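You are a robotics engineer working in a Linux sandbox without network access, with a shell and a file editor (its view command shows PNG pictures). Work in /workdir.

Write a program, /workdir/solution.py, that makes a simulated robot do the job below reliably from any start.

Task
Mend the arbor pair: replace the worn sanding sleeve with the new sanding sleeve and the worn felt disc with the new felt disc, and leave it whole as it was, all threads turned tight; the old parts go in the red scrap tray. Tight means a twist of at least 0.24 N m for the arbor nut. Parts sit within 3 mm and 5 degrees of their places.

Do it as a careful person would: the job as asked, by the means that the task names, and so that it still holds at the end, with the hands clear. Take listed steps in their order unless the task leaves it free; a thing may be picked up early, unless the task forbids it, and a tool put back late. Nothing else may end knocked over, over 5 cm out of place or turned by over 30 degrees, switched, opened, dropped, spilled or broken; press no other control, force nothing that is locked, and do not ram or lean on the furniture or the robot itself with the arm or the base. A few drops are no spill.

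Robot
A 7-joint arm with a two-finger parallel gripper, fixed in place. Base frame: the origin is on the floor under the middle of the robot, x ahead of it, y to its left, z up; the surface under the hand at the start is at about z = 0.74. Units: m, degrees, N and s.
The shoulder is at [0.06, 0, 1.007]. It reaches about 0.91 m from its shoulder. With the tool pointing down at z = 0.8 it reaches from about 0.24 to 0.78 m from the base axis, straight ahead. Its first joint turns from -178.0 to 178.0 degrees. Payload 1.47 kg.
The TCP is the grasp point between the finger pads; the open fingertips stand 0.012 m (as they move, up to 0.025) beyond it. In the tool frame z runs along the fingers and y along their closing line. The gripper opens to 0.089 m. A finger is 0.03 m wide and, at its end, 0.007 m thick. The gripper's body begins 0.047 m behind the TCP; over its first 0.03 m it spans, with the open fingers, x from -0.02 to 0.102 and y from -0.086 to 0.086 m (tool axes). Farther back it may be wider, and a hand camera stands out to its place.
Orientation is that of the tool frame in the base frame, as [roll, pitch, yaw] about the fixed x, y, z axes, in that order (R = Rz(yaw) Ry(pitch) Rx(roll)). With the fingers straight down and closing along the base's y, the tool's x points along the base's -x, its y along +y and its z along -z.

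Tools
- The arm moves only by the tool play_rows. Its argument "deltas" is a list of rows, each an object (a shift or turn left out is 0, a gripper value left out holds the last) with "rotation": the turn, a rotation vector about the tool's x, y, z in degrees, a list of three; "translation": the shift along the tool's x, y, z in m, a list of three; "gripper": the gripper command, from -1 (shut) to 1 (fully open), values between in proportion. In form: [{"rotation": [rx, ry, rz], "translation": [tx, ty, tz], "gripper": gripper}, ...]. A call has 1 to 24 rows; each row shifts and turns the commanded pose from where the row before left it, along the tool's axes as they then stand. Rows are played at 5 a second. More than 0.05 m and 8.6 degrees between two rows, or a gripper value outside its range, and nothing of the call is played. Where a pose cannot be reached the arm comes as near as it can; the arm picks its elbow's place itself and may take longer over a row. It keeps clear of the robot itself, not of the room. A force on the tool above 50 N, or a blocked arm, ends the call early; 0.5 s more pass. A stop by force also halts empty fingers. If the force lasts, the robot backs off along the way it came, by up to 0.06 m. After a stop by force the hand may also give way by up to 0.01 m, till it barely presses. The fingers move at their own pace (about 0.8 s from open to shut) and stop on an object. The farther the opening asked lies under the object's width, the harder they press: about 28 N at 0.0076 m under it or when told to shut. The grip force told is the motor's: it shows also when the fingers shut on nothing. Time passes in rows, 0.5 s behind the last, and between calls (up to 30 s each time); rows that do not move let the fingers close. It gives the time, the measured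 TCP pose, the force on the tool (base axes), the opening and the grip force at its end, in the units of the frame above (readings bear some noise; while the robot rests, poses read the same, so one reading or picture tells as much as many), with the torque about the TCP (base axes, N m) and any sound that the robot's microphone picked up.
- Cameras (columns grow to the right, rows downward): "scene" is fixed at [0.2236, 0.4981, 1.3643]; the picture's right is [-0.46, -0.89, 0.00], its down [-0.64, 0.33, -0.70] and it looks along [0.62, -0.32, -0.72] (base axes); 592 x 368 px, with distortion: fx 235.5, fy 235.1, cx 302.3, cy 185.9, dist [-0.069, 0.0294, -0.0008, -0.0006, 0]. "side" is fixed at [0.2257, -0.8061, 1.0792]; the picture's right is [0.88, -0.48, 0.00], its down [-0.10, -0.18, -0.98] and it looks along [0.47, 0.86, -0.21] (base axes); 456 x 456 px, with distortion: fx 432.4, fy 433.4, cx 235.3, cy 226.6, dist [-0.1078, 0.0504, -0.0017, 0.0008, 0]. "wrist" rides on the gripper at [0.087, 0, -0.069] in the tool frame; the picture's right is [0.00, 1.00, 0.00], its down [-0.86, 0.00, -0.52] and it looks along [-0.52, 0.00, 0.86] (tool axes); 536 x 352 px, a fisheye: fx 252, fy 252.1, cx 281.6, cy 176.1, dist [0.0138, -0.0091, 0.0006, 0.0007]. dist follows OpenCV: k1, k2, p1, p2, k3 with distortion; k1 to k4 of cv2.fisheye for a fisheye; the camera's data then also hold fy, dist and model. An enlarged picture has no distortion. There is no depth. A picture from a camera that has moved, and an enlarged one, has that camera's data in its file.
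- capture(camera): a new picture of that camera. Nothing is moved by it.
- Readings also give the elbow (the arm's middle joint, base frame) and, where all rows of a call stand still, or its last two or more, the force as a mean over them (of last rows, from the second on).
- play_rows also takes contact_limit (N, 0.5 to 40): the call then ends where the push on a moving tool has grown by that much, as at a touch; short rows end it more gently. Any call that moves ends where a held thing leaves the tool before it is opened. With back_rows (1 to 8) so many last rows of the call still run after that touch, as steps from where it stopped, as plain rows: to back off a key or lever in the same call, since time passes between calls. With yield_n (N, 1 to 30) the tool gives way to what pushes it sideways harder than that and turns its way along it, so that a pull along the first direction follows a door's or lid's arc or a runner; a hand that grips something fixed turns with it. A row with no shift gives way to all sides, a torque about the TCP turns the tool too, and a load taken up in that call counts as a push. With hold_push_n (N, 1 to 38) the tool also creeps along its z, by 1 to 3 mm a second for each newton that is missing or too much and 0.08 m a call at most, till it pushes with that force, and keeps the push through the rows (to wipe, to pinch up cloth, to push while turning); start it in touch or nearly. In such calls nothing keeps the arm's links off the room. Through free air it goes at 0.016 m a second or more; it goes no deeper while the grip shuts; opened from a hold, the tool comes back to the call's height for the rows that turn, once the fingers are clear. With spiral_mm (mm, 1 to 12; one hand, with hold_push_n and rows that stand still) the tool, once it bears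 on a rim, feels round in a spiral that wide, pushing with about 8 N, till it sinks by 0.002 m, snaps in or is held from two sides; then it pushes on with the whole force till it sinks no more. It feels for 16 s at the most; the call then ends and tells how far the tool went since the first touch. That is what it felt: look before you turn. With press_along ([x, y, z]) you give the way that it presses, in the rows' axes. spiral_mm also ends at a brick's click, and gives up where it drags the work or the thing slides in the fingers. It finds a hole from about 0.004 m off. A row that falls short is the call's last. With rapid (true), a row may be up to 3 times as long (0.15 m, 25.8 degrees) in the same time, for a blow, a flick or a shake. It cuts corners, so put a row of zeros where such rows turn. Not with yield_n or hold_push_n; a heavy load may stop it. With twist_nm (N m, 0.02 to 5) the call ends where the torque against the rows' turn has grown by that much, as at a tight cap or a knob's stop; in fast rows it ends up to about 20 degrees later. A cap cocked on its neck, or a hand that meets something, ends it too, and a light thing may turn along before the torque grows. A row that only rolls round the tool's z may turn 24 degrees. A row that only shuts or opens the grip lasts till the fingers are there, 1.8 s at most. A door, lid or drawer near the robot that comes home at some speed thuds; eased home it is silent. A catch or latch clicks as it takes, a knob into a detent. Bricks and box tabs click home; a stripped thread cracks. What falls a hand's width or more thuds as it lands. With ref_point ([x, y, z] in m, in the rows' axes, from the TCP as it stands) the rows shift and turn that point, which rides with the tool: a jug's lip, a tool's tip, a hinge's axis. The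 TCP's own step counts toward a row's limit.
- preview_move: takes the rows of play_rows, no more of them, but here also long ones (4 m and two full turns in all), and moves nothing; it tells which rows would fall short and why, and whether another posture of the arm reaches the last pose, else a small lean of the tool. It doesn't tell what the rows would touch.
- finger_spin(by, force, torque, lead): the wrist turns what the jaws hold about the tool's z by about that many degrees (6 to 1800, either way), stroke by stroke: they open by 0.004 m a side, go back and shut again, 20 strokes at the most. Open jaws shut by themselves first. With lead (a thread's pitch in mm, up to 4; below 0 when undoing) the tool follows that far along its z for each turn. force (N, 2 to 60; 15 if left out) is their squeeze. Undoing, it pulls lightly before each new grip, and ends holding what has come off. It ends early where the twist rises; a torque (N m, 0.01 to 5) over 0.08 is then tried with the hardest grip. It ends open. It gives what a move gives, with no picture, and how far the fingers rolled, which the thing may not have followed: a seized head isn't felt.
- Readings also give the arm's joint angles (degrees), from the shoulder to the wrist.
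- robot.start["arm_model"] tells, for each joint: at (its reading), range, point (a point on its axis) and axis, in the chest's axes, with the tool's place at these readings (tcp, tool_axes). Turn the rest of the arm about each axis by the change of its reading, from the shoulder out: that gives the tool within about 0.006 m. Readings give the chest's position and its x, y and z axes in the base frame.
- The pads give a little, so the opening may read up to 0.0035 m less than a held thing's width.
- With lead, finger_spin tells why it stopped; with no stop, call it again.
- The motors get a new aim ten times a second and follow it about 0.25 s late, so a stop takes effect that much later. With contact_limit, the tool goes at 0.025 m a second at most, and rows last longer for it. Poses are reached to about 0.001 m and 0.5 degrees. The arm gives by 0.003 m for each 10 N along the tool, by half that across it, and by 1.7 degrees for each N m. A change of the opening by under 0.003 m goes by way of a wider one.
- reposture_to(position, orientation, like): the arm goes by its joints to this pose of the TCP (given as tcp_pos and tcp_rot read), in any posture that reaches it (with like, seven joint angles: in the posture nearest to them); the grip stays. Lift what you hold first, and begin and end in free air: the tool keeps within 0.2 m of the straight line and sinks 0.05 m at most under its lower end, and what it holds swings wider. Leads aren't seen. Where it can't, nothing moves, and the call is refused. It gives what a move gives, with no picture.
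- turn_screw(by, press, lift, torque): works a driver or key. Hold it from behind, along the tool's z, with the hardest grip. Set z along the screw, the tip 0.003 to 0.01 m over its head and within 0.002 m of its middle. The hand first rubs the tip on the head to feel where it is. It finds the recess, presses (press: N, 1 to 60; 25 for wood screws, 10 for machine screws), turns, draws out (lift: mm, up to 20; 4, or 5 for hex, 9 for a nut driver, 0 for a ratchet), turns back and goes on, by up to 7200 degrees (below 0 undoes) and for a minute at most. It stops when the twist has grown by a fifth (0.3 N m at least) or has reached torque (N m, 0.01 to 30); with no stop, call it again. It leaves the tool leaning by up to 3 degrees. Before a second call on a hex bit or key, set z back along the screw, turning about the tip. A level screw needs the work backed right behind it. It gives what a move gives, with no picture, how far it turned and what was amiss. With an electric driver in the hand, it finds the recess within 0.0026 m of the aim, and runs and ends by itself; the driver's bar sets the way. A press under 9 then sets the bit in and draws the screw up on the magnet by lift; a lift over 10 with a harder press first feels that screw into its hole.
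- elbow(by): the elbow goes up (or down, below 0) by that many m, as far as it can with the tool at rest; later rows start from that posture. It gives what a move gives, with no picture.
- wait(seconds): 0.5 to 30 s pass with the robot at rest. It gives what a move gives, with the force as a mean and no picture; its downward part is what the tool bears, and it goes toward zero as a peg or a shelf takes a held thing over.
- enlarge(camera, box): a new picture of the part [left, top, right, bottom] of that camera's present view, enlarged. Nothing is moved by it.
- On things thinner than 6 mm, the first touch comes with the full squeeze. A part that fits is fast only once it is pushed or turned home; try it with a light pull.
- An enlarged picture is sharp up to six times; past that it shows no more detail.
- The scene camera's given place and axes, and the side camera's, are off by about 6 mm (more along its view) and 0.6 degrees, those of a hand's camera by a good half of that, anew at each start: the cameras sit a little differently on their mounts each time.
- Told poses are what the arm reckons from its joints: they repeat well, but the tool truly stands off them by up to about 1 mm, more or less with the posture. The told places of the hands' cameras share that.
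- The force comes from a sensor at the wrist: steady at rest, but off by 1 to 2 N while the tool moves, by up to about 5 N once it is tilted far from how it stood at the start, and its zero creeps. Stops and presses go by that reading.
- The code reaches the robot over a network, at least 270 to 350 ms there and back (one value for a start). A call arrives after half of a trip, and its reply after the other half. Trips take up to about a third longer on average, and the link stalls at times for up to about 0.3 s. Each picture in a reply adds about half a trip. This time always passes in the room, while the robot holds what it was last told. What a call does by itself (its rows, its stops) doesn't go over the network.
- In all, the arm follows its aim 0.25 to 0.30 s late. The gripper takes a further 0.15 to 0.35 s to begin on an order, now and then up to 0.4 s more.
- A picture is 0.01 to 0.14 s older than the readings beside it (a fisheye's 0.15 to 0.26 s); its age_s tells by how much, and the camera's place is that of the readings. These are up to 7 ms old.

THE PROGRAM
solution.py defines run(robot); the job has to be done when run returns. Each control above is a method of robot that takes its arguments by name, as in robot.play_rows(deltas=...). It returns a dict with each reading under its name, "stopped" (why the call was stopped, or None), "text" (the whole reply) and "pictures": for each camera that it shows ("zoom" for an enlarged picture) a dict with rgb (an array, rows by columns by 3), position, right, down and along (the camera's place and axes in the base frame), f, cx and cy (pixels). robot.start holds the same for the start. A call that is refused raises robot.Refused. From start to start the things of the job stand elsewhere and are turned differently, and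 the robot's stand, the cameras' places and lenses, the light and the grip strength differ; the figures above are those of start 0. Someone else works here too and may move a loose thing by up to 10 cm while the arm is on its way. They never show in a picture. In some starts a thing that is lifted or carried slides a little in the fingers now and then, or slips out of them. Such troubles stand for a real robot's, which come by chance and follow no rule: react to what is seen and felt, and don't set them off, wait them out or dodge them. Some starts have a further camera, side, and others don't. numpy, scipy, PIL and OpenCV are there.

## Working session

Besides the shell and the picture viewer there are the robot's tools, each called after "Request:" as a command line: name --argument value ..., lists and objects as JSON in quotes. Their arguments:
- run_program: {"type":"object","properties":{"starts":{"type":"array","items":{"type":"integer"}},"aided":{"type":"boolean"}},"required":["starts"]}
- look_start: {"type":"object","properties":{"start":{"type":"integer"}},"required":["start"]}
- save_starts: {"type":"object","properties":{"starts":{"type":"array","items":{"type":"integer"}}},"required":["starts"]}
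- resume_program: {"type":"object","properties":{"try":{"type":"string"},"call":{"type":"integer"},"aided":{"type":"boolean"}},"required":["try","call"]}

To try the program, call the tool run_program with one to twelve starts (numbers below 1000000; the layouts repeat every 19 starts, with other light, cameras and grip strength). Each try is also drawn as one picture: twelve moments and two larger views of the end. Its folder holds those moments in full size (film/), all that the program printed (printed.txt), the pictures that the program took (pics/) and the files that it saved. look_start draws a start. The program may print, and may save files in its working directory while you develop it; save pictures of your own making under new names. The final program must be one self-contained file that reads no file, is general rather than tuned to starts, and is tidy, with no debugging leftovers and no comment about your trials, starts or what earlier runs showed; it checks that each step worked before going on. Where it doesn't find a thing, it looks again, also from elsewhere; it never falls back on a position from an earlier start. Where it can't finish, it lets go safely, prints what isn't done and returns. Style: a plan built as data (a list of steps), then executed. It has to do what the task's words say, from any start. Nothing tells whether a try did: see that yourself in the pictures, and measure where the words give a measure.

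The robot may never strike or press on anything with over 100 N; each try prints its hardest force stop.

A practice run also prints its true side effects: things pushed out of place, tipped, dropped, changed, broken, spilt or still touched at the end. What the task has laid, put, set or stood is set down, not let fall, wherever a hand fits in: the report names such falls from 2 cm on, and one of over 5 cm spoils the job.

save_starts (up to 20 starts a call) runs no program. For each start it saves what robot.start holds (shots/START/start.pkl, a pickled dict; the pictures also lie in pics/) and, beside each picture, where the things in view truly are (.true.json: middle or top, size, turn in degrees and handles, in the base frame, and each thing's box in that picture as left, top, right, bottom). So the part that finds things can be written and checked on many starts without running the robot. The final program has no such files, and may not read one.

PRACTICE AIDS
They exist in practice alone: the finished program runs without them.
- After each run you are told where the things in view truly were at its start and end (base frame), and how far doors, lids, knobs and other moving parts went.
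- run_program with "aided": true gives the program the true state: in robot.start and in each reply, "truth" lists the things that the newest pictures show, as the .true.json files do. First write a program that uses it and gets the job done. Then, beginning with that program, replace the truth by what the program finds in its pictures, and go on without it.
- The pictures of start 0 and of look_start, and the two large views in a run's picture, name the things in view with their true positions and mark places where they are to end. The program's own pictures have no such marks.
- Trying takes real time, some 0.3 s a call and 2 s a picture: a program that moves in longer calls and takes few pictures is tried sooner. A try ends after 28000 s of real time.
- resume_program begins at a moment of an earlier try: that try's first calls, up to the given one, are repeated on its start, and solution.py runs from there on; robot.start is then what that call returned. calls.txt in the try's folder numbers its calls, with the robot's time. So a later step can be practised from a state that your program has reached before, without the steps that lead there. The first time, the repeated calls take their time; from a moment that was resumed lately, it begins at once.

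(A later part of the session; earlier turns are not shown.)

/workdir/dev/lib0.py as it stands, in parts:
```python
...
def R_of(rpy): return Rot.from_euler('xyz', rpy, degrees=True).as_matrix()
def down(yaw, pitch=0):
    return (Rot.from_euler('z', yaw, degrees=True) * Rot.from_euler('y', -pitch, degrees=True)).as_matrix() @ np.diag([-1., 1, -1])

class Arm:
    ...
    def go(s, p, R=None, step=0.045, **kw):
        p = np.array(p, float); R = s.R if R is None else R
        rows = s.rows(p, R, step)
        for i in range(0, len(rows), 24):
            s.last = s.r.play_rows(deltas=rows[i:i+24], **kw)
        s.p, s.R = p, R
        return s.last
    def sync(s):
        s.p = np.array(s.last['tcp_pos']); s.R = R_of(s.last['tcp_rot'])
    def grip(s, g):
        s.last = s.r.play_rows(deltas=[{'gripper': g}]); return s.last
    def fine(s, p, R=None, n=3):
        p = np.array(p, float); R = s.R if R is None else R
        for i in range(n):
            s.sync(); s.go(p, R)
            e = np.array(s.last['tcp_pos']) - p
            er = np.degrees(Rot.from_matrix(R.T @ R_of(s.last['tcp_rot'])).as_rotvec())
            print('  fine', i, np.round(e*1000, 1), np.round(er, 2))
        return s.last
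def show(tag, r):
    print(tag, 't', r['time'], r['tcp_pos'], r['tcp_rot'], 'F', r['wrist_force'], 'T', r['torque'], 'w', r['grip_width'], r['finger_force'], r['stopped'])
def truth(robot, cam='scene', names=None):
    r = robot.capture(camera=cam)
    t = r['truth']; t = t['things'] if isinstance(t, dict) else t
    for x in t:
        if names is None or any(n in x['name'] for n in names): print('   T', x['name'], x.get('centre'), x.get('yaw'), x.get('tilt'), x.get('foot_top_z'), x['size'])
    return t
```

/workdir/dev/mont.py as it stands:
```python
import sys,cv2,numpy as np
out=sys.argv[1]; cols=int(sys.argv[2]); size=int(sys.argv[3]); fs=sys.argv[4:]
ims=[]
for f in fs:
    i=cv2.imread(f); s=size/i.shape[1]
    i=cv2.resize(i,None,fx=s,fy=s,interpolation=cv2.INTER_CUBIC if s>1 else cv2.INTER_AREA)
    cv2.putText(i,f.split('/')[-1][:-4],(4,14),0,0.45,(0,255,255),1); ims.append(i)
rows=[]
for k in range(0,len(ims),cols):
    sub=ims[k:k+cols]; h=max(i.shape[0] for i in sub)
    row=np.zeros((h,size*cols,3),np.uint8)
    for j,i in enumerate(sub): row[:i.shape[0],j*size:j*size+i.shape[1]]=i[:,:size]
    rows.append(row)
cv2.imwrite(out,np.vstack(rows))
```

Request:
resume_program --try "003_start0" --call 55 --aided true

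```text
start 0: the program ran to its end; ended at 339 s after 35 calls; force stops 0; side effects: none; picture: runs/004_start0/film.png
truly, at the start (base frame, m): new sanding sleeve middle [0.598, 0.095, 0.759], turned -89.0 degrees; new felt disc middle [0.779, 0.243, 0.748], turned 67.0 degrees; waxed felt disc middle [0.71, -0.06, 0.804], turned -90.0 degrees; flange middle [0.71, 0.08, 0.81], turned -90.0 degrees; brass spacer middle [0.71, 0.08, 0.82], turned -90.0 degrees; flange middle [0.71, -0.06, 0.816], turned -90.0 degrees; brass spacer middle [0.71, -0.06, 0.79], turned -90.0 degrees; arbor nut middle [0.71, 0.08, 0.833], turned -90.0 degrees; arbor nut middle [0.71, -0.06, 0.827], turned -90.0 degrees; worn sanding sleeve middle [0.71, 0.08, 0.787], turned -90.0 degrees; worn felt disc middle [0.71, -0.06, 0.776], turned -90.0 degrees; arbor scrap top [0.693, -0.288, 0.744], turned -98.0 degrees
truly, at the end (base frame, m): new sanding sleeve middle [0.598, 0.095, 0.759], turned -89.0 degrees; new felt disc middle [0.779, 0.243, 0.748], turned 67.0 degrees; waxed felt disc middle [0.71, -0.06, 0.804], turned -90.0 degrees; flange middle [0.71, 0.08, 0.81], turned -90.0 degrees; brass spacer middle [0.71, 0.08, 0.82], turned -90.0 degrees; flange middle [0.71, -0.06, 0.816], turned -90.0 degrees; brass spacer middle [0.71, -0.06, 0.79], turned -90.0 degrees; arbor nut middle [0.599, -0.049, 0.747], turned 98.0 degrees; arbor nut middle [0.71, -0.06, 0.827], turned -90.0 degrees; worn sanding sleeve middle [0.71, 0.08, 0.787], turned -90.0 degrees; worn felt disc middle [0.71, -0.06, 0.776], turned -90.0 degrees; arbor scrap top [0.693, -0.288, 0.744], turned -98.0 degrees; leaflet middle [0.93, -0.124, 0.873], turned -100.0 degrees;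 red scrap tray middle [0.693, -0.288, 0.76], turned -98.0 degrees
ot: [179.8, -0.1, -169.4]
wrist_force: [0.0, 0.0, -0.8]
torque: [0.0, 0.01, -0.02]
grip_width: 0.034
finger_force: 27.3
joint angles: [148.3, -72.8, -97.3, 68.3, -71.2, 89.8, -155.2]
elbow: [0.3271, -0.104, 1.0869]
chest position: [-0.0002, 0.0001, 1.0071]
chest axes: [[1.0, 0.0, 0.0], [0.0, 1.0, 0.0], [0.0, 0.0, 1.0]]
fingers rolled: -190.0
strokes: 2
stopped: it has come off its thread and is still held
lift t 310.2 [0.71, 0.0801, 0.8938] [179.8, -0.1, -169.4] F [0.3, -0.3, -0.9] T [0.04, 0.04, -0.01] w 0.034 28.4 None
   T arbor nut [0.71, 0.08, 0.878] 99.0 0 [0.87, 0.885] [0.034, 0.034, 0.015]
   T arbor nut [0.71, -0.06, 0.827] -90.0 0 [0.82, 0.835] [0.034, 0.034, 0.015]
down t 318.2 [0.5997, -0.0496, 0.7652] [179.9, 0.0, -169.4] F [-0.2, 0.1, 0.2] T [-0.03, -0.01, -0.01] w 0.034 28.1 stopped in row 8: the force on the tool changed by as much as was asked; the commanded pose now lies on the row's line, as far along as the tool got
   T arbor nut [0.599, -0.049, 0.747] 98.0 0 [0.74, 0.755] [0.034, 0.034, 0.015]
   T arbor nut [0.71, -0.06, 0.827] -90.0 0 [0.82, 0.835] [0.034, 0.034, 0.015]
A t 323.3 [0.6096, -0.0501, 0.8987] [179.8, -0.1, -169.4] F [0.1, 0.1, -0.3] T [-0.02, 0.02, 0.0] w 0.0581 0.0 None
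B t 324.4 [0.5999, -0.0499, 0.8994] [179.9, 0.0, -169.4] F [0.1, 0.0, -0.1] T [0.0, 0.03, 0.0] w 0.0581 0.0 None
A t 325.7 [0.6102, -0.0501, 0.8993] [179.8, -0.1, -169.4] F [0.3, 0.1, 0.0] T [-0.01, 0.03, -0.01] w 0.0581 0.1 None
B t 326.8 [0.6001, -0.0506, 0.8996] [179.9, 0.0, -169.4] F [-0.1, 0.0, -0.3] T [-0.01, 0.0, -0.01] w 0.0581 0.0 None
A t 328.0 [0.6102, -0.0504, 0.8996] [179.8, -0.1, -169.4] F [0.2, 0.0, -0.1] T [-0.01, 0.02, -0.01] w 0.0581 0.1 None
B t 329.2 [0.6006, -0.0502, 0.8998] [179.9, 0.0, -169.4] F [0.0, -0.1, 0.0] T [0.01, 0.02, 0.0] w 0.0581 0.1 None
A t 330.4 [0.61, -0.0505, 0.8994] [179.9, -0.1, -169.4] F [0.2, -0.3, -0.2] T [0.04, 0.02, -0.01] w 0.0581 0.1 None
B t 331.5 [0.6005, -0.05, 0.8993] [179.9, 0.0, -169.4] F [0.0, 0.0, -0.1] T [-0.01, 0.01, 0.0] w 0.0581 0.0 None
A t 332.6 [0.6099, -0.0501, 0.8991] [179.8, -0.1, -169.4] F [0.2, 0.2, -0.2] T [-0.03, 0.03, -0.01] w 0.0581 0.0 None
B t 333.8 [0.6004, -0.0509, 0.9001] [179.9, 0.1, -169.4] F [0.0, -0.3, -0.2] T [0.02, 0.0, -0.01] w 0.0581 0.1 None
A t 334.9 [0.6097, -0.05, 0.8993] [179.8, -0.1, -169.4] F [0.2, 0.1, -0.2] T [-0.02, 0.03, -0.01] w 0.0581 0.1 None
B t 336.1 [0.6004, -0.0501, 0.9004] [179.9, 0.0, -169.4] F [0.3, 0.1, -0.3] T [-0.01, 0.05, 0.0] w 0.0581 0.1 None
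```

```bash
cd /workdir; head -26 runs/004_start0/printed.txt | cut -c1-200; P=runs/004_start0/pics; python3 dev/mont.py dev/m.png 2 600 $(ls $P/*zoom.png | tail -4)
```

```text
spin t 181.4 [0.71, 0.0799, 0.8549] [-179.6, -0.5, -179.9] F [0.2, -0.3, -0.1] T [0.04, 0.04, -0.01] w 0.0507 0.0 None
{'fingers rolled': -360.0, 'strokes': 3} s rolled: -360.0
strokes: 3
   T arbor nut [0.71, 0.08, 0.838] -91.0 0 [0.83, 0.845] [0.034, 0.034, 0.015]
   T arbor nut [0.71, -0.06, 0.827] -90.0 0 [0.82, 0.835] [0.034, 0.034, 0.015]
spin t 216.9 [0.7107, 0.08, 0.856] [-179.7, -0.2, -179.7] F [-0.2, 0.0, -0.2] T [0.01, -0.04, 0.0] w 0.0507 0.1 None
{'fingers rolled': -360.0, 'strokes': 3} s rolled: -360.0
strokes: 3
   T arbor nut [0.71, 0.08, 0.839] -91.0 0 [0.832, 0.847] [0.034, 0.034, 0.015]
   T arbor nut [0.71, -0.06, 0.827] -90.0 0 [0.82, 0.835] [0.034, 0.034, 0.015]
spin t 252.9 [0.7099, 0.0797, 0.8573] [179.9, 0.1, -179.5] F [0.1, -0.4, -0.1] T [0.05, 0.02, -0.01] w 0.0507 0.0 None
{'fingers rolled': -360.0, 'strokes': 3} s rolled: -360.0
strokes: 3
   T arbor nut [0.71, 0.08, 0.841] -91.0 0 [0.833, 0.848] [0.034, 0.034, 0.015]
   T arbor nut [0.71, -0.06, 0.827] -90.0 0 [0.82, 0.835] [0.034, 0.034, 0.015]
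spin t 288.6 [0.7097, 0.0796, 0.8587] [179.9, -0.1, -179.4] F [0.1, 0.2, -0.2] T [-0.03, 0.02, -0.01] w 0.0507 0.1 None
{'fingers rolled': -360.0, 'strokes': 3} s rolled: -360.0
strokes: 3
   T arbor nut [0.71, 0.08, 0.842] -91.0 0 [0.835, 0.85] [0.034, 0.034, 0.015]
   T arbor nut [0.71, -0.06, 0.827] -90.0 0 [0.82, 0.835] [0.034, 0.034, 0.015]
spin t 307.9 [0.7105, 0.0795, 0.8639] [179.8, -0.1, -169.4] F [0.0, 0.0, -0.8] T [0.0, 0.01, -0.02] w 0.034 27.3 it has come off its thread and is still held
{'fingers rolled': -190.0, 'strokes': 2} s rolled: -190.0
strokes: 2
stopped: it has come off its thread and is still held
   T arbor nut [0.71, 0.08, 0.848] 99.0 0 [0.84, 0.855] [0.034, 0.034, 0.015]
   T arbor nut [0.71, -0.06, 0.827] -90.0 0 [0.82, 0.835] [0.034, 0.034, 0.015]
```

View /workdir/dev/m.png

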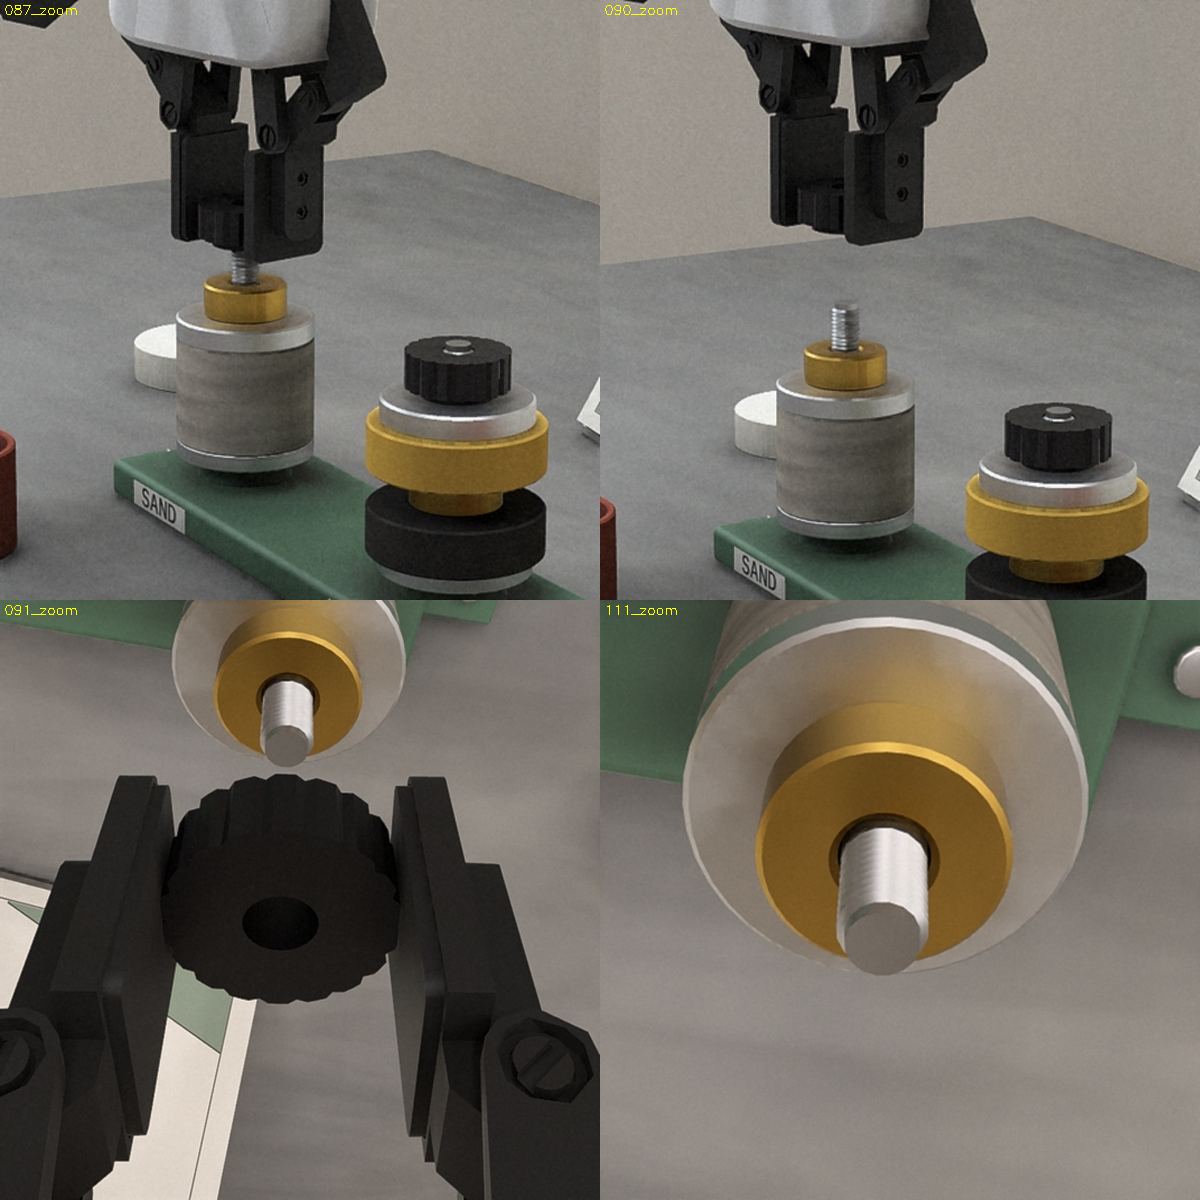

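```bash
cd /workdir; cat >> dev/lib0.py <<'EOF'

def tip(w): return np.interp(w, [0, .029, .036, .05, .058, .0666, .0887], [.0245, .0251, .0246, .0231, .0216, .0195, .0123])
def gcmd(w): return float(np.clip(w / 0.0887 * 2 - 1, -1, 1))
def zoom_at(robot, a, p, half):
    c = robot.start['pictures']['wrist'] if 'wrist' in robot.start['pictures'] else None
    R = R_of(a.last['tcp_rot']); t = np.array(a.last['tcp_pos'])
    q = R.T @ (np.array(p) - t) - [0.087, 0, -0.069]
    v = np.array([q[1], q @ [-0.856, 0, -0.517], q @ [-0.517, 0, 0.856]])
    th = np.arctan2(np.hypot(v[0], v[1]), v[2]); u = v[:2] / np.hypot(v[0], v[1]) * th * 252 + [281.6, 176.1]
    h = half / np.linalg.norm(v) * 252
    return robot.enlarge(camera='wrist', box=[int(u[0]-h), int(u[1]-h), int(u[0]+h), int(u[1]+h)])
EOF
cat dev/lib0.py > solution.py; cat >> solution.py <<'EOF'

def run(robot):
    a = Arm(robot)
    r = robot.reposture_to(position=[0.5, 0.0, 1.0], orientation=[180, 0, -90], like=[0, -10, 0, 110, 0, 80, 90]); print(r['text'])
    a.last = r; a.sync()
    R = down(90)
    S = np.array([0.71, 0.08]); B = np.array([0.71, -0.06])
    D = dict(nut=(0.034, 0.015), spacer=(0.03, 0.012), flange=(0.05, 0.008), sleeve=(0.05, 0.038), disc=(0.058, 0.016))
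    def gz(kind): return (0.0015 if kind != 'sleeve' else 0.02) + tip(D[kind][0]) + (0.002 if kind == 'disc' else 0)
    def side(): robot.enlarge(camera='side', box=[200, 200, 290, 290])
    def pick(kind, xy, z0, top=0.90):
        d, h = D[kind]
        a.go([*a.p[:2], 0.9]); a.go([*xy, 0.9], R); a.grip(gcmd(d + 0.016)); a.go([*xy, z0 + h + 0.055])
        zoom_at(robot, a, [*xy, z0 + h], 0.045)
        a.go([*xy, z0 + gz(kind)]); show('at ' + kind, a.last); a.grip(-1); show('grip', a.last)
    def lift(kind):
        a.go([*a.p[:2], 0.9], step=0.01); show('lifted', a.last)
        zoom_at(robot, a, a.p - [0, 0, 0.005], 0.045)
    def put(kind, xy, z0):
        a.go([*xy, 0.9], R); a.go([*xy, z0 + gz(kind) + 0.006]); a.go([*xy, z0 + gz(kind) - 0.004], step=0.002, contact_limit=3); show('put', a.last)
        a.p[2] = a.last['tcp_pos'][2]
        a.grip(gcmd(D[kind][0] + 0.014)); a.go([*xy, 0.9])
    def thread(kind, xy, z0, top):
        a.go([*xy, 0.9], R); a.fine([*xy, top + 0.008 + gz(kind)], R, 2)
        zoom_at(robot, a, a.p - [0, 0, 0.02], 0.05)
        a.go([*xy, z0 + gz(kind) - 0.004], step=0.004, contact_limit=5); show('thread ' + kind, a.last); print('   left', a.last['tcp_pos'][2] - z0 - gz(kind))
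        a.p[2] = a.last['tcp_pos'][2]
        if kind != 'nut':
            a.grip(gcmd(D[kind][0] + 0.014)); a.go([*xy, 0.9])
    def unscrew(xy, z0):
        pick('nut', xy, z0); print(a.last['joint angles'])
        for i in range(4):
            r = robot.finger_spin(by=-1800, force=30, torque=1.0, lead=-1.5); show('spin', r); print(r['fingers rolled'], r['strokes'], r['joint angles'])
            if r['stopped']: break
        a.last = r; a.sync(); lift('nut')
    def screw(xy, z0, top):
        thread('nut', xy, z0, top); truth(robot, names=['nut']); side()
        for i in range(4):
            r = robot.finger_spin(by=1800 if i else 360, force=20, torque=0.35, lead=1.5); show('spin', r); print(r['text'].split('chest axes')[1][60:])
            truth(robot, names=['nut'])
            if r['stopped']: break
        a.last = r; a.sync(); a.go([*xy, 0.9])
    P = [np.array([0.58, -0.03]), np.array([0.58, -0.11]), np.array([0.5, -0.03]), np.array([0.5, -0.11]), np.array([0.5, 0.06])]
    unscrew(S, 0.826); put('nut', P[0], 0.74)
    pick('spacer', S, 0.814); lift('spacer'); put('spacer', P[1], 0.74)
    pick('flange', S, 0.806); lift('flange'); put('flange', P[2], 0.74)
    pick('sleeve', S, 0.768); lift('sleeve'); side(); put('sleeve', [0.687, -0.328], 0.744)
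    a.go([*S, 0.9]); a.go([*S, 0.88]); zoom_at(robot, a, [*S, 0.81], 0.045); side()
    pick('sleeve', [0.598, 0.095], 0.74); lift('sleeve'); thread('sleeve', S, 0.768, 0.806)
    pick('flange', P[2], 0.74); lift('flange'); thread('flange', S, 0.806, 0.842)
    pick('spacer', P[1], 0.74); lift('spacer'); thread('spacer', S, 0.814, 0.842)
    pick('nut', P[0], 0.74); lift('nut'); screw(S, 0.826, 0.842)
    side(); truth(robot)
EOF
```

```text
(no output)
```

Request:
run_program --starts '[0]' --aided true

```text
start 0: the program crashed; ended at 221 s after 13 calls; force stops 0; side effects: arbor nut0 is still touched; picture: runs/005_start0/film.png
truly, at the start (base frame, m): new sanding sleeve middle [0.598, 0.095, 0.759], turned -89.0 degrees; new felt disc middle [0.779, 0.243, 0.748], turned 67.0 degrees; waxed felt disc middle [0.71, -0.06, 0.804], turned -90.0 degrees; flange middle [0.71, 0.08, 0.81], turned -90.0 degrees; brass spacer middle [0.71, 0.08, 0.82], turned -90.0 degrees; flange middle [0.71, -0.06, 0.816], turned -90.0 degrees; brass spacer middle [0.71, -0.06, 0.79], turned -90.0 degrees; arbor nut middle [0.71, 0.08, 0.833], turned -90.0 degrees; arbor nut middle [0.71, -0.06, 0.827], turned -90.0 degrees; worn sanding sleeve middle [0.71, 0.08, 0.787], turned -90.0 degrees; worn felt disc middle [0.71, -0.06, 0.776], turned -90.0 degrees; arbor scrap top [0.693, -0.288, 0.744], turned -98.0 degrees
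truly, at the end (base frame, m): new sanding sleeve middle [0.598, 0.095, 0.759], turned -89.0 degrees; new felt disc middle [0.779, 0.243, 0.748], turned 67.0 degrees; waxed felt disc middle [0.71, -0.06, 0.804], turned -90.0 degrees; flange middle [0.71, 0.08, 0.81], turned -90.0 degrees; brass spacer middle [0.71, 0.08, 0.82], turned -90.0 degrees; flange middle [0.71, -0.06, 0.816], turned -90.0 degrees; brass spacer middle [0.71, -0.06, 0.79], turned -90.0 degrees; arbor nut middle [0.709, 0.08, 0.879], turned 179.0 degrees; arbor nut middle [0.71, -0.06, 0.827], turned -90.0 degrees; worn sanding sleeve middle [0.71, 0.08, 0.787], turned -90.0 degrees; worn felt disc middle [0.71, -0.06, 0.776], turned -90.0 degrees; arbor scrap top [0.693, -0.288, 0.744], turned -98.0 degrees; leaflet middle [0.93, -0.124, 0.873], turned -100.0 degrees; red scrap tray middle [0.693, -0.288, 0.76], turned -98.0 degrees
time: 5.5
tcp_pos: [0.4998, 0.0003, 1.0002]
tcp_rot: [-179.9, 0.2, -90.1]
wrist_force: [0.0, -0.2, -0.2]
torque: [0.03, -0.01, 0.0]
grip_width: 0.0887
finger_force: 0.0
joint angles: [1.2, -6.9, -1.3, 119.1, 0.0, 67.7, 90.1]
elbow: [0.0771, -0.0009, 1.3041]
chest position: [-0.0002, 0.0001, 1.0071]
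chest axes: [[1.0, 0.0, 0.0], [0.0, 1.0, 0.0], [0.0, 0.0, 1.0]]
at nut t 14.7 [0.7096, 0.0802, 0.8526] [180.0, -0.1, -90.0] F [-0.3, 0.1, -0.2] T [-0.02, -0.03, 0.0] w 0.05 0.1 None
grip t 17.0 [0.7099, 0.0798, 0.8526] [179.9, -0.1, -90.0] F [-2.5, -0.2, 1.2] T [-0.03, 0.2, -0.02] w 0.034 27.6 None
[3.7, 43.3, 4.9, 73.5, -3.8, 63.5, 99.0]
spin t 89.7 [0.7104, 0.0797, 0.8576] [179.7, 0.3, -169.7] F [0.1, 0.0, 0.2] T [0.01, 0.02, -0.01] w 0.0513 0.1 None
-1000.0 6 [-16.8, 48.6, 37.2, 72.7, -29.0, 67.7, -168.7]
spin t 154.8 [0.7107, 0.0799, 0.8612] [-179.8, -0.1, -179.2] F [-0.2, 0.0, 0.1] T [0.0, -0.03, -0.01] w 0.0513 0.0 None
-710.0 5 [-13.5, 47.3, 32.3, 71.8, -25.3, 67.9, -161.0]
spin t 218.2 [0.7101, 0.0794, 0.8681] [179.8, 0.0, -179.4] F [-0.1, -0.2, -0.7] T [0.02, -0.02, -0.01] w 0.034 28.1 it has come off its thread and is still held
-720.0 5 [-13.4, 46.3, 31.7, 72.0, -24.0, 68.0, -161.5]
lifted t 219.9 [0.7092, 0.0796, 0.9002] [179.8, 0.0, -179.4] F [-0.1, -0.2, -1.0] T [0.03, -0.01, -0.01] w 0.034 27.8 None
Traceback (most recent call last):
  File "solution.py", line 101, in run
    unscrew(S, 0.826); put('nut', P[0], 0.74)
    ~~~~~~~^^^^^^^^^^
  File "solution.py", line 92, in unscrew
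    a.last = r; a.sync(); lift('nut')
                          ~~~~^^^^^^^
  File "solution.py", line 75, in lift
    zoom_at(robot, a, a.p - [0, 0, 0.005], 0.045)
    ~~~~~~~^^^^^^^^^^^^^^^^^^^^^^^^^^^^^^^^^^^^^^
  File "solution.py", line 57, in zoom_at
    return robot.enlarge(camera='wrist', box=[int(u[0]-h), int(u[1]-h), int(u[0]+h), int(u[1]+h)])
           ~~~~~~~~~~~~~^^^^^^^^^^^^^^^^^^^^^^^^^^^^^^^^^^^^^^^^^^^^^^^^^^^^^^^^^^^^^^^^^^^^^^^^^^
Refused: 356 is not a number from 0 to 352
```

```bash
cd /workdir; cut -c1-190 runs/005_start0/printed.txt | head -70
```

```text
time: 5.5
tcp_pos: [0.4998, 0.0003, 1.0002]
tcp_rot: [-179.9, 0.2, -90.1]
wrist_force: [0.0, -0.2, -0.2]
torque: [0.03, -0.01, 0.0]
grip_width: 0.0887
finger_force: 0.0
joint angles: [1.2, -6.9, -1.3, 119.1, 0.0, 67.7, 90.1]
elbow: [0.0771, -0.0009, 1.3041]
chest position: [-0.0002, 0.0001, 1.0071]
chest axes: [[1.0, 0.0, 0.0], [0.0, 1.0, 0.0], [0.0, 0.0, 1.0]]
at nut t 14.7 [0.7096, 0.0802, 0.8526] [180.0, -0.1, -90.0] F [-0.3, 0.1, -0.2] T [-0.02, -0.03, 0.0] w 0.05 0.1 None
grip t 17.0 [0.7099, 0.0798, 0.8526] [179.9, -0.1, -90.0] F [-2.5, -0.2, 1.2] T [-0.03, 0.2, -0.02] w 0.034 27.6 None
[3.7, 43.3, 4.9, 73.5, -3.8, 63.5, 99.0]
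spin t 89.7 [0.7104, 0.0797, 0.8576] [179.7, 0.3, -169.7] F [0.1, 0.0, 0.2] T [0.01, 0.02, -0.01] w 0.0513 0.1 None
-1000.0 6 [-16.8, 48.6, 37.2, 72.7, -29.0, 67.7, -168.7]
spin t 154.8 [0.7107, 0.0799, 0.8612] [-179.8, -0.1, -179.2] F [-0.2, 0.0, 0.1] T [0.0, -0.03, -0.01] w 0.0513 0.0 None
-710.0 5 [-13.5, 47.3, 32.3, 71.8, -25.3, 67.9, -161.0]
spin t 218.2 [0.7101, 0.0794, 0.8681] [179.8, 0.0, -179.4] F [-0.1, -0.2, -0.7] T [0.02, -0.02, -0.01] w 0.034 28.1 it has come off its thread and is still held
-720.0 5 [-13.4, 46.3, 31.7, 72.0, -24.0, 68.0, -161.5]
lifted t 219.9 [0.7092, 0.0796, 0.9002] [179.8, 0.0, -179.4] F [-0.1, -0.2, -1.0] T [0.03, -0.01, -0.01] w 0.034 27.8 None
Traceback (most recent call last):
  File "solution.py", line 101, in run
    unscrew(S, 0.826); put('nut', P[0], 0.74)
    ~~~~~~~^^^^^^^^^^
  File "solution.py", line 92, in unscrew
    a.last = r; a.sync(); lift('nut')
                          ~~~~^^^^^^^
  File "solution.py", line 75, in lift
    zoom_at(robot, a, a.p - [0, 0, 0.005], 0.045)
    ~~~~~~~^^^^^^^^^^^^^^^^^^^^^^^^^^^^^^^^^^^^^^
  File "solution.py", line 57, in zoom_at
    return robot.enlarge(camera='wrist', box=[int(u[0]-h), int(u[1]-h), int(u[0]+h), int(u[1]+h)])
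           ~~~~~~~~~~~~~^^^^^^^^^^^^^^^^^^^^^^^^^^^^^^^^^^^^^^^^^^^^^^^^^^^^^^^^^^^^^^^^^^^^^^^^^^
Refused: 356 is not a number from 0 to 352
```

View /workdir/runs/005_start0/film.png

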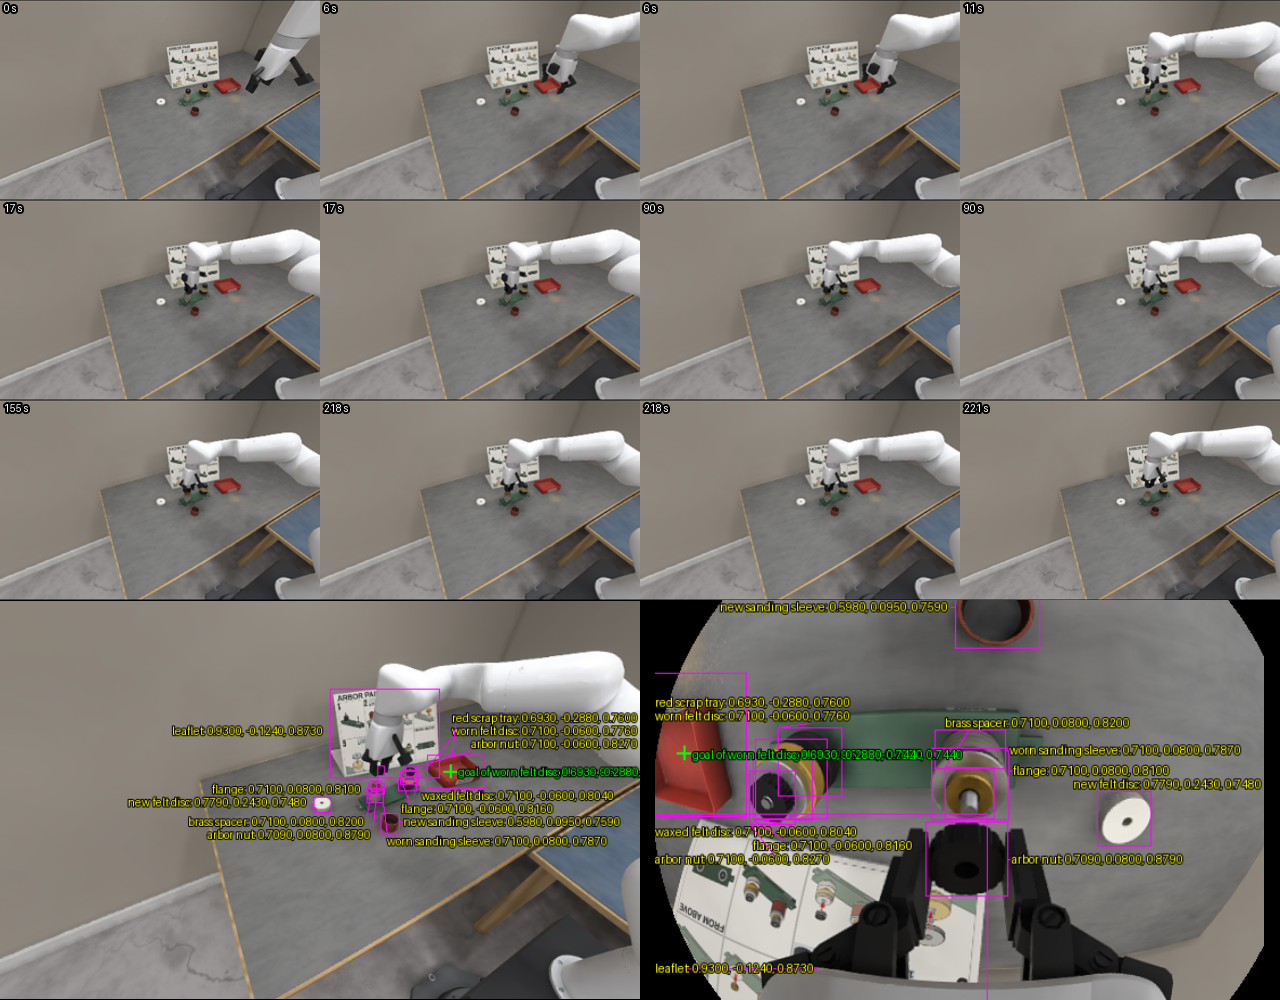

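```bash
cd /workdir; cat runs/005_start0/calls.txt; sed -i 's/    return robot.enlarge(camera=.wrist., box=\[int(u\[0\]-h), int(u\[1\]-h), int(u\[0\]+h), int(u\[1\]+h)\])/    return robot.enlarge(camera="wrist", box=[max(0,int(u[0]-h)), max(0,int(u[1]-h)), min(536,int(u[0]+h)), min(352,int(u[1]+h))])/' dev/lib0.py
cat dev/lib0.py > solution.py; cat >> solution.py <<'EOF'

def run(robot):
    a = Arm(robot)
    r = robot.reposture_to(position=[0.5, 0.0, 1.0], orientation=[180, 0, -90], like=[0, -10, 0, 110, 0, 80, 90])
    a.last = r; a.sync()
    R = down(90)
    S = np.array([0.71, 0.08]); B = np.array([0.71, -0.06])
    D = dict(nut=(0.034, 0.015), spacer=(0.03, 0.012), flange=(0.05, 0.008), sleeve=(0.05, 0.038), disc=(0.058, 0.016))
    def gz(kind): return (0.0015 if kind != 'sleeve' else 0.02) + tip(D[kind][0]) + (0.002 if kind == 'disc' else 0)
    def side(): robot.enlarge(camera='side', box=[200, 200, 290, 290])
    def pick(kind, xy, z0, R=R):
        d, h = D[kind]
        a.go([*a.p[:2], 0.9]); a.go([*xy, 0.9], R); a.grip(gcmd(d + 0.016)); a.go([*xy, z0 + h + 0.055])
        zoom_at(robot, a, [*xy, z0 + h], 0.045)
        a.go([*xy, z0 + gz(kind)]); show('at ' + kind, a.last); a.grip(-1); show('grip', a.last)
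    def lift(kind):
        a.go([*a.p[:2], 0.9], step=0.01); show('lifted', a.last)
        zoom_at(robot, a, a.p - [0, 0, 0.015], 0.045)
    def put(kind, xy, z0):
        a.go([*xy, 0.9], R); a.go([*xy, z0 + gz(kind) + 0.006]); a.go([*xy, z0 + gz(kind) - 0.004], step=0.002, contact_limit=3); show('put', a.last)
        a.p[2] = a.last['tcp_pos'][2]
        a.grip(gcmd(D[kind][0] + 0.014)); a.go([*xy, 0.9])
    def thread(kind, xy, z0, top, R=R):
        a.go([*xy, 0.9], R); a.fine([*xy, top + 0.008 + gz(kind)], R, 2)
        zoom_at(robot, a, a.p - [0, 0, 0.02], 0.05)
        a.go([*xy, z0 + gz(kind) - 0.004], step=0.004, contact_limit=5); show('thread ' + kind, a.last); print('   left', a.last['tcp_pos'][2] - z0 - gz(kind))
        a.p[2] = a.last['tcp_pos'][2]
        if kind != 'nut':
            a.grip(gcmd(D[kind][0] + 0.014)); a.go([*xy, 0.9])
    def roll(deg, n, lead=0.0015, **kw):
        a.last = robot.play_rows(deltas=[{'rotation': [0, 0, deg / n], 'translation': [0, 0, lead * deg / n / 360]}] * n, **kw); return a.last
    def unscrew(xy, z0):
        pick('nut', xy, z0, down(60)); print(a.last['joint angles'])
        for i in range(8): show('  brk', roll(-2, 1))
        roll(-224, 10); show('stroke', a.last); print(a.last['joint angles'])
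        for i in range(10):
            a.grip(gcmd(0.044)); roll(240, 10, 0); a.grip(-1); show('  grip', a.last); roll(-240, 10); show('stroke', a.last)
        truth(robot, names=['nut'])
        a.sync(); a.go(a.p + [0,0,0.004], step=0.002, contact_limit=5); show('pull', a.last)
        a.go(a.p + [0,0,0.03], step=0.01); roll(216, 9, 0); a.sync()
        lift('nut')
    def screw(xy, z0, top):
        a.go([*xy, 0.9], R); roll(-216, 9, 0); a.sync(); R2 = down(90+216)
        thread('nut', xy, z0, top, R2); truth(robot, names=['nut']); side()
        roll(240, 10, hold_push_n=3); show('first', a.last); truth(robot, names=['nut'])
        for i in range(12):
            a.grip(gcmd(0.044)); roll(-240, 10, 0); a.grip(gcmd(0.030)); show('  grip', a.last); roll(240, 10, twist_nm=0.1); show('stroke', a.last)
            if i % 3 == 0: truth(robot, names=['nut'])
            if a.last['stopped']: break
        a.grip(-1)
        for i in range(20):
            show('  tight', roll(2, 1))
            if abs(a.last['torque'][2]) > 0.4: break
        truth(robot, names=['nut'])
        a.grip(gcmd(0.05)); a.sync(); a.go([*xy, 0.9])
    P = [np.array([0.58, -0.03]), np.array([0.58, -0.11]), np.array([0.5, -0.03]), np.array([0.5, -0.11]), np.array([0.5, 0.06])]
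    unscrew(S, 0.826); put('nut', P[0], 0.74)
    pick('spacer', S, 0.814); lift('spacer'); put('spacer', P[1], 0.74)
    pick('flange', S, 0.806); lift('flange'); put('flange', P[2], 0.74)
    pick('sleeve', S, 0.768); lift('sleeve'); side(); put('sleeve', [0.687, -0.328], 0.744)
    a.go([*S, 0.9]); a.go([*S, 0.88]); zoom_at(robot, a, [*S, 0.81], 0.045); side()
    pick('sleeve', [0.598, 0.095], 0.74); lift('sleeve'); thread('sleeve', S, 0.768, 0.806)
    pick('flange', P[2], 0.74); lift('flange'); thread('flange', S, 0.806, 0.842)
    pick('spacer', P[1], 0.74); lift('spacer'); thread('spacer', S, 0.814, 0.842)
    pick('nut', P[0], 0.74); lift('nut'); screw(S, 0.826, 0.842)
    side(); truth(robot)
    print('END\n' * 400)
EOF
```

```text
1 5.5 s reposture_to
2 7.2 s play_rows
3 9.2 s play_rows
4 10.9 s play_rows
5 12.2 s play_rows
6 12.5 s enlarge
7 14.7 s play_rows
8 17.0 s play_rows
9 89.7 s finger_spin
10 154.8 s finger_spin
11 218.2 s finger_spin
12 219.9 s play_rows
```

Request:
run_program --starts '[0]' --aided true

```text
start 0: the program ran to its end; ended at 443 s after 235 calls; force stops 0; side effects: none; picture: runs/006_start0/film.png
truly, at the start (base frame, m): new sanding sleeve middle [0.598, 0.095, 0.759], turned -89.0 degrees; new felt disc middle [0.779, 0.243, 0.748], turned 67.0 degrees; waxed felt disc middle [0.71, -0.06, 0.804], turned -90.0 degrees; flange middle [0.71, 0.08, 0.81], turned -90.0 degrees; brass spacer middle [0.71, 0.08, 0.82], turned -90.0 degrees; flange middle [0.71, -0.06, 0.816], turned -90.0 degrees; brass spacer middle [0.71, -0.06, 0.79], turned -90.0 degrees; arbor nut middle [0.71, 0.08, 0.833], turned -90.0 degrees; arbor nut middle [0.71, -0.06, 0.827], turned -90.0 degrees; worn sanding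 sleeve middle [0.71, 0.08, 0.787], turned -90.0 degrees; worn felt disc middle [0.71, -0.06, 0.776], turned -90.0 degrees; arbor scrap top [0.693, -0.288, 0.744], turned -98.0 degrees
truly, at the end (base frame, m): new sanding sleeve middle [0.71, 0.08, 0.787], turned -90.0 degrees; new felt disc middle [0.779, 0.243, 0.748], turned 67.0 degrees; waxed felt disc middle [0.71, -0.06, 0.804], turned -90.0 degrees; flange middle [0.71, 0.081, 0.81], turned -93.0 degrees; brass spacer middle [0.71, 0.08, 0.82], turned -92.0 degrees; flange middle [0.71, -0.06, 0.816], turned -90.0 degrees; brass spacer middle [0.71, -0.06, 0.79], turned -90.0 degrees; arbor nut middle [0.71, 0.08, 0.833], turned -12.0 degrees; arbor nut middle [0.71, -0.06, 0.827], turned -90.0 degrees; worn sanding sleeve middle [0.686, -0.328, 0.763], turned -88.0 degrees; worn felt disc middle [0.71, -0.06, 0.776], turned -90.0 degrees; arbor scrap top [0.693, -0.288, 0.744], turned -98.0 degrees; leaflet middle [0.93, -0.124, 0.873], turned -100.0 degrees; red scrap tray middle [0.693, -0.288, 0.76], turned -98.0 degrees
[0.796, 0.812] [0.058, 0.058, 0.016]
   T flange [0.71, 0.081, 0.81] -93.0 0 [0.806, 0.814] [0.05, 0.05, 0.008]
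   T brass spacer [0.71, 0.08, 0.82] -92.0 0 [0.814, 0.826] [0.03, 0.03, 0.012]
   T flange [0.71, -0.06, 0.816] -90.0 0 [0.812, 0.82] [0.05, 0.05, 0.008]
   T brass spacer [0.71, -0.06, 0.79] -90.0 0 [0.784, 0.796] [0.03, 0.03, 0.012]
   T arbor nut [0.71, 0.08, 0.833] -12.0 0 [0.826, 0.841] [0.034, 0.034, 0.015]
   T arbor nut [0.71, -0.06, 0.827] -90.0 0 [0.82, 0.835] [0.034, 0.034, 0.015]
   T worn sanding sleeve [0.686, -0.328, 0.763] -88.0 0 [0.744, 0.782] [0.05, 0.05, 0.038]
   T worn felt disc [0.71, -0.06, 0.776] -90.0 0 [0.768, 0.784] [0.058, 0.058, 0.016]
   T arbor scrap None -98.0 None None [0.164, 0.114]
   T leaflet [0.93, -0.124, 0.873] -100.0 0 [0.74, 1.005] [0.42, 0.193, 0.265]
   T red scrap tray [0.693, -0.288, 0.76] -98.0 0 [0.74, 0.78] [0.17, 0.12, 0.04]
END
END
END
END
END
END
END
END
END
END
END
END
END
END
END
END
END
END
END
END
END
END
END
END
END
END
END
END
END
END
END
END
END
END
END
END
END
END
END
END
END
END
END
END
END
END
END
END
END
END
END
END
END
END
END
END
END
END
END
END
END
END
END
END
END
END
END
END
END
END
END
END
END
END
END
END
END
END
END
END
END
END
END
END
END
END
END
END
END
END
END
END
END
END
END
END
END
END
END
END
END
END
END
END
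END
END
END
END
END
END
END
END
END
END
END
END
END
END
END
END
END
END
END
END
END
END
END
END
END
END
END
END
END
END
END
END
END
END
END
END
END
END
END
END
END
END
END
END
END
END
END
END
END
END
END
END
END
END
END
END
END
END
END
END
END
END
END
END
END
END
END
END
END
END
END
END
END
END
END
END
END
END
END
END
END
END
END
END
END
END
END
END
END
END
END
END
END
END
END
END
END
END
END
END
END
END
END
END
END
END
END
END
END
END
END
END
END
END
END
END
END
END
END
END
END
END
END
END
END
END
END
END
END
END
END
END
END
END
END
END
END
END
END
END
END
END
END
END
END
END
END
END
END
END
END
END
END
END
END
END
END
END
END
END
END
END
END
END
END
END
END
END
END
END
END
END
END
END
END
END
END
END
END
END
END
END
END
END
END
END
END
END
END
END
END
END
END
END
END
END
END
END
END
END
END
END
END
END
END
END
END
END
END
END
END
END
END
END
END
END
END
END
END
END
END
END
END
END
END
END
END
END
END
END
END
END
END
END
END
END
END
END
END
END
END
END
END
END
END
END
END
END
END
END
END
END
END
END
END
END
END
END
END
END
END
END
END
END
END
END
END
END
END
END
END
END
END
END
END
END
END
END
END
END
END
END
END
END
END
END
END
END
END
END
END
END
END
END
END
END
```

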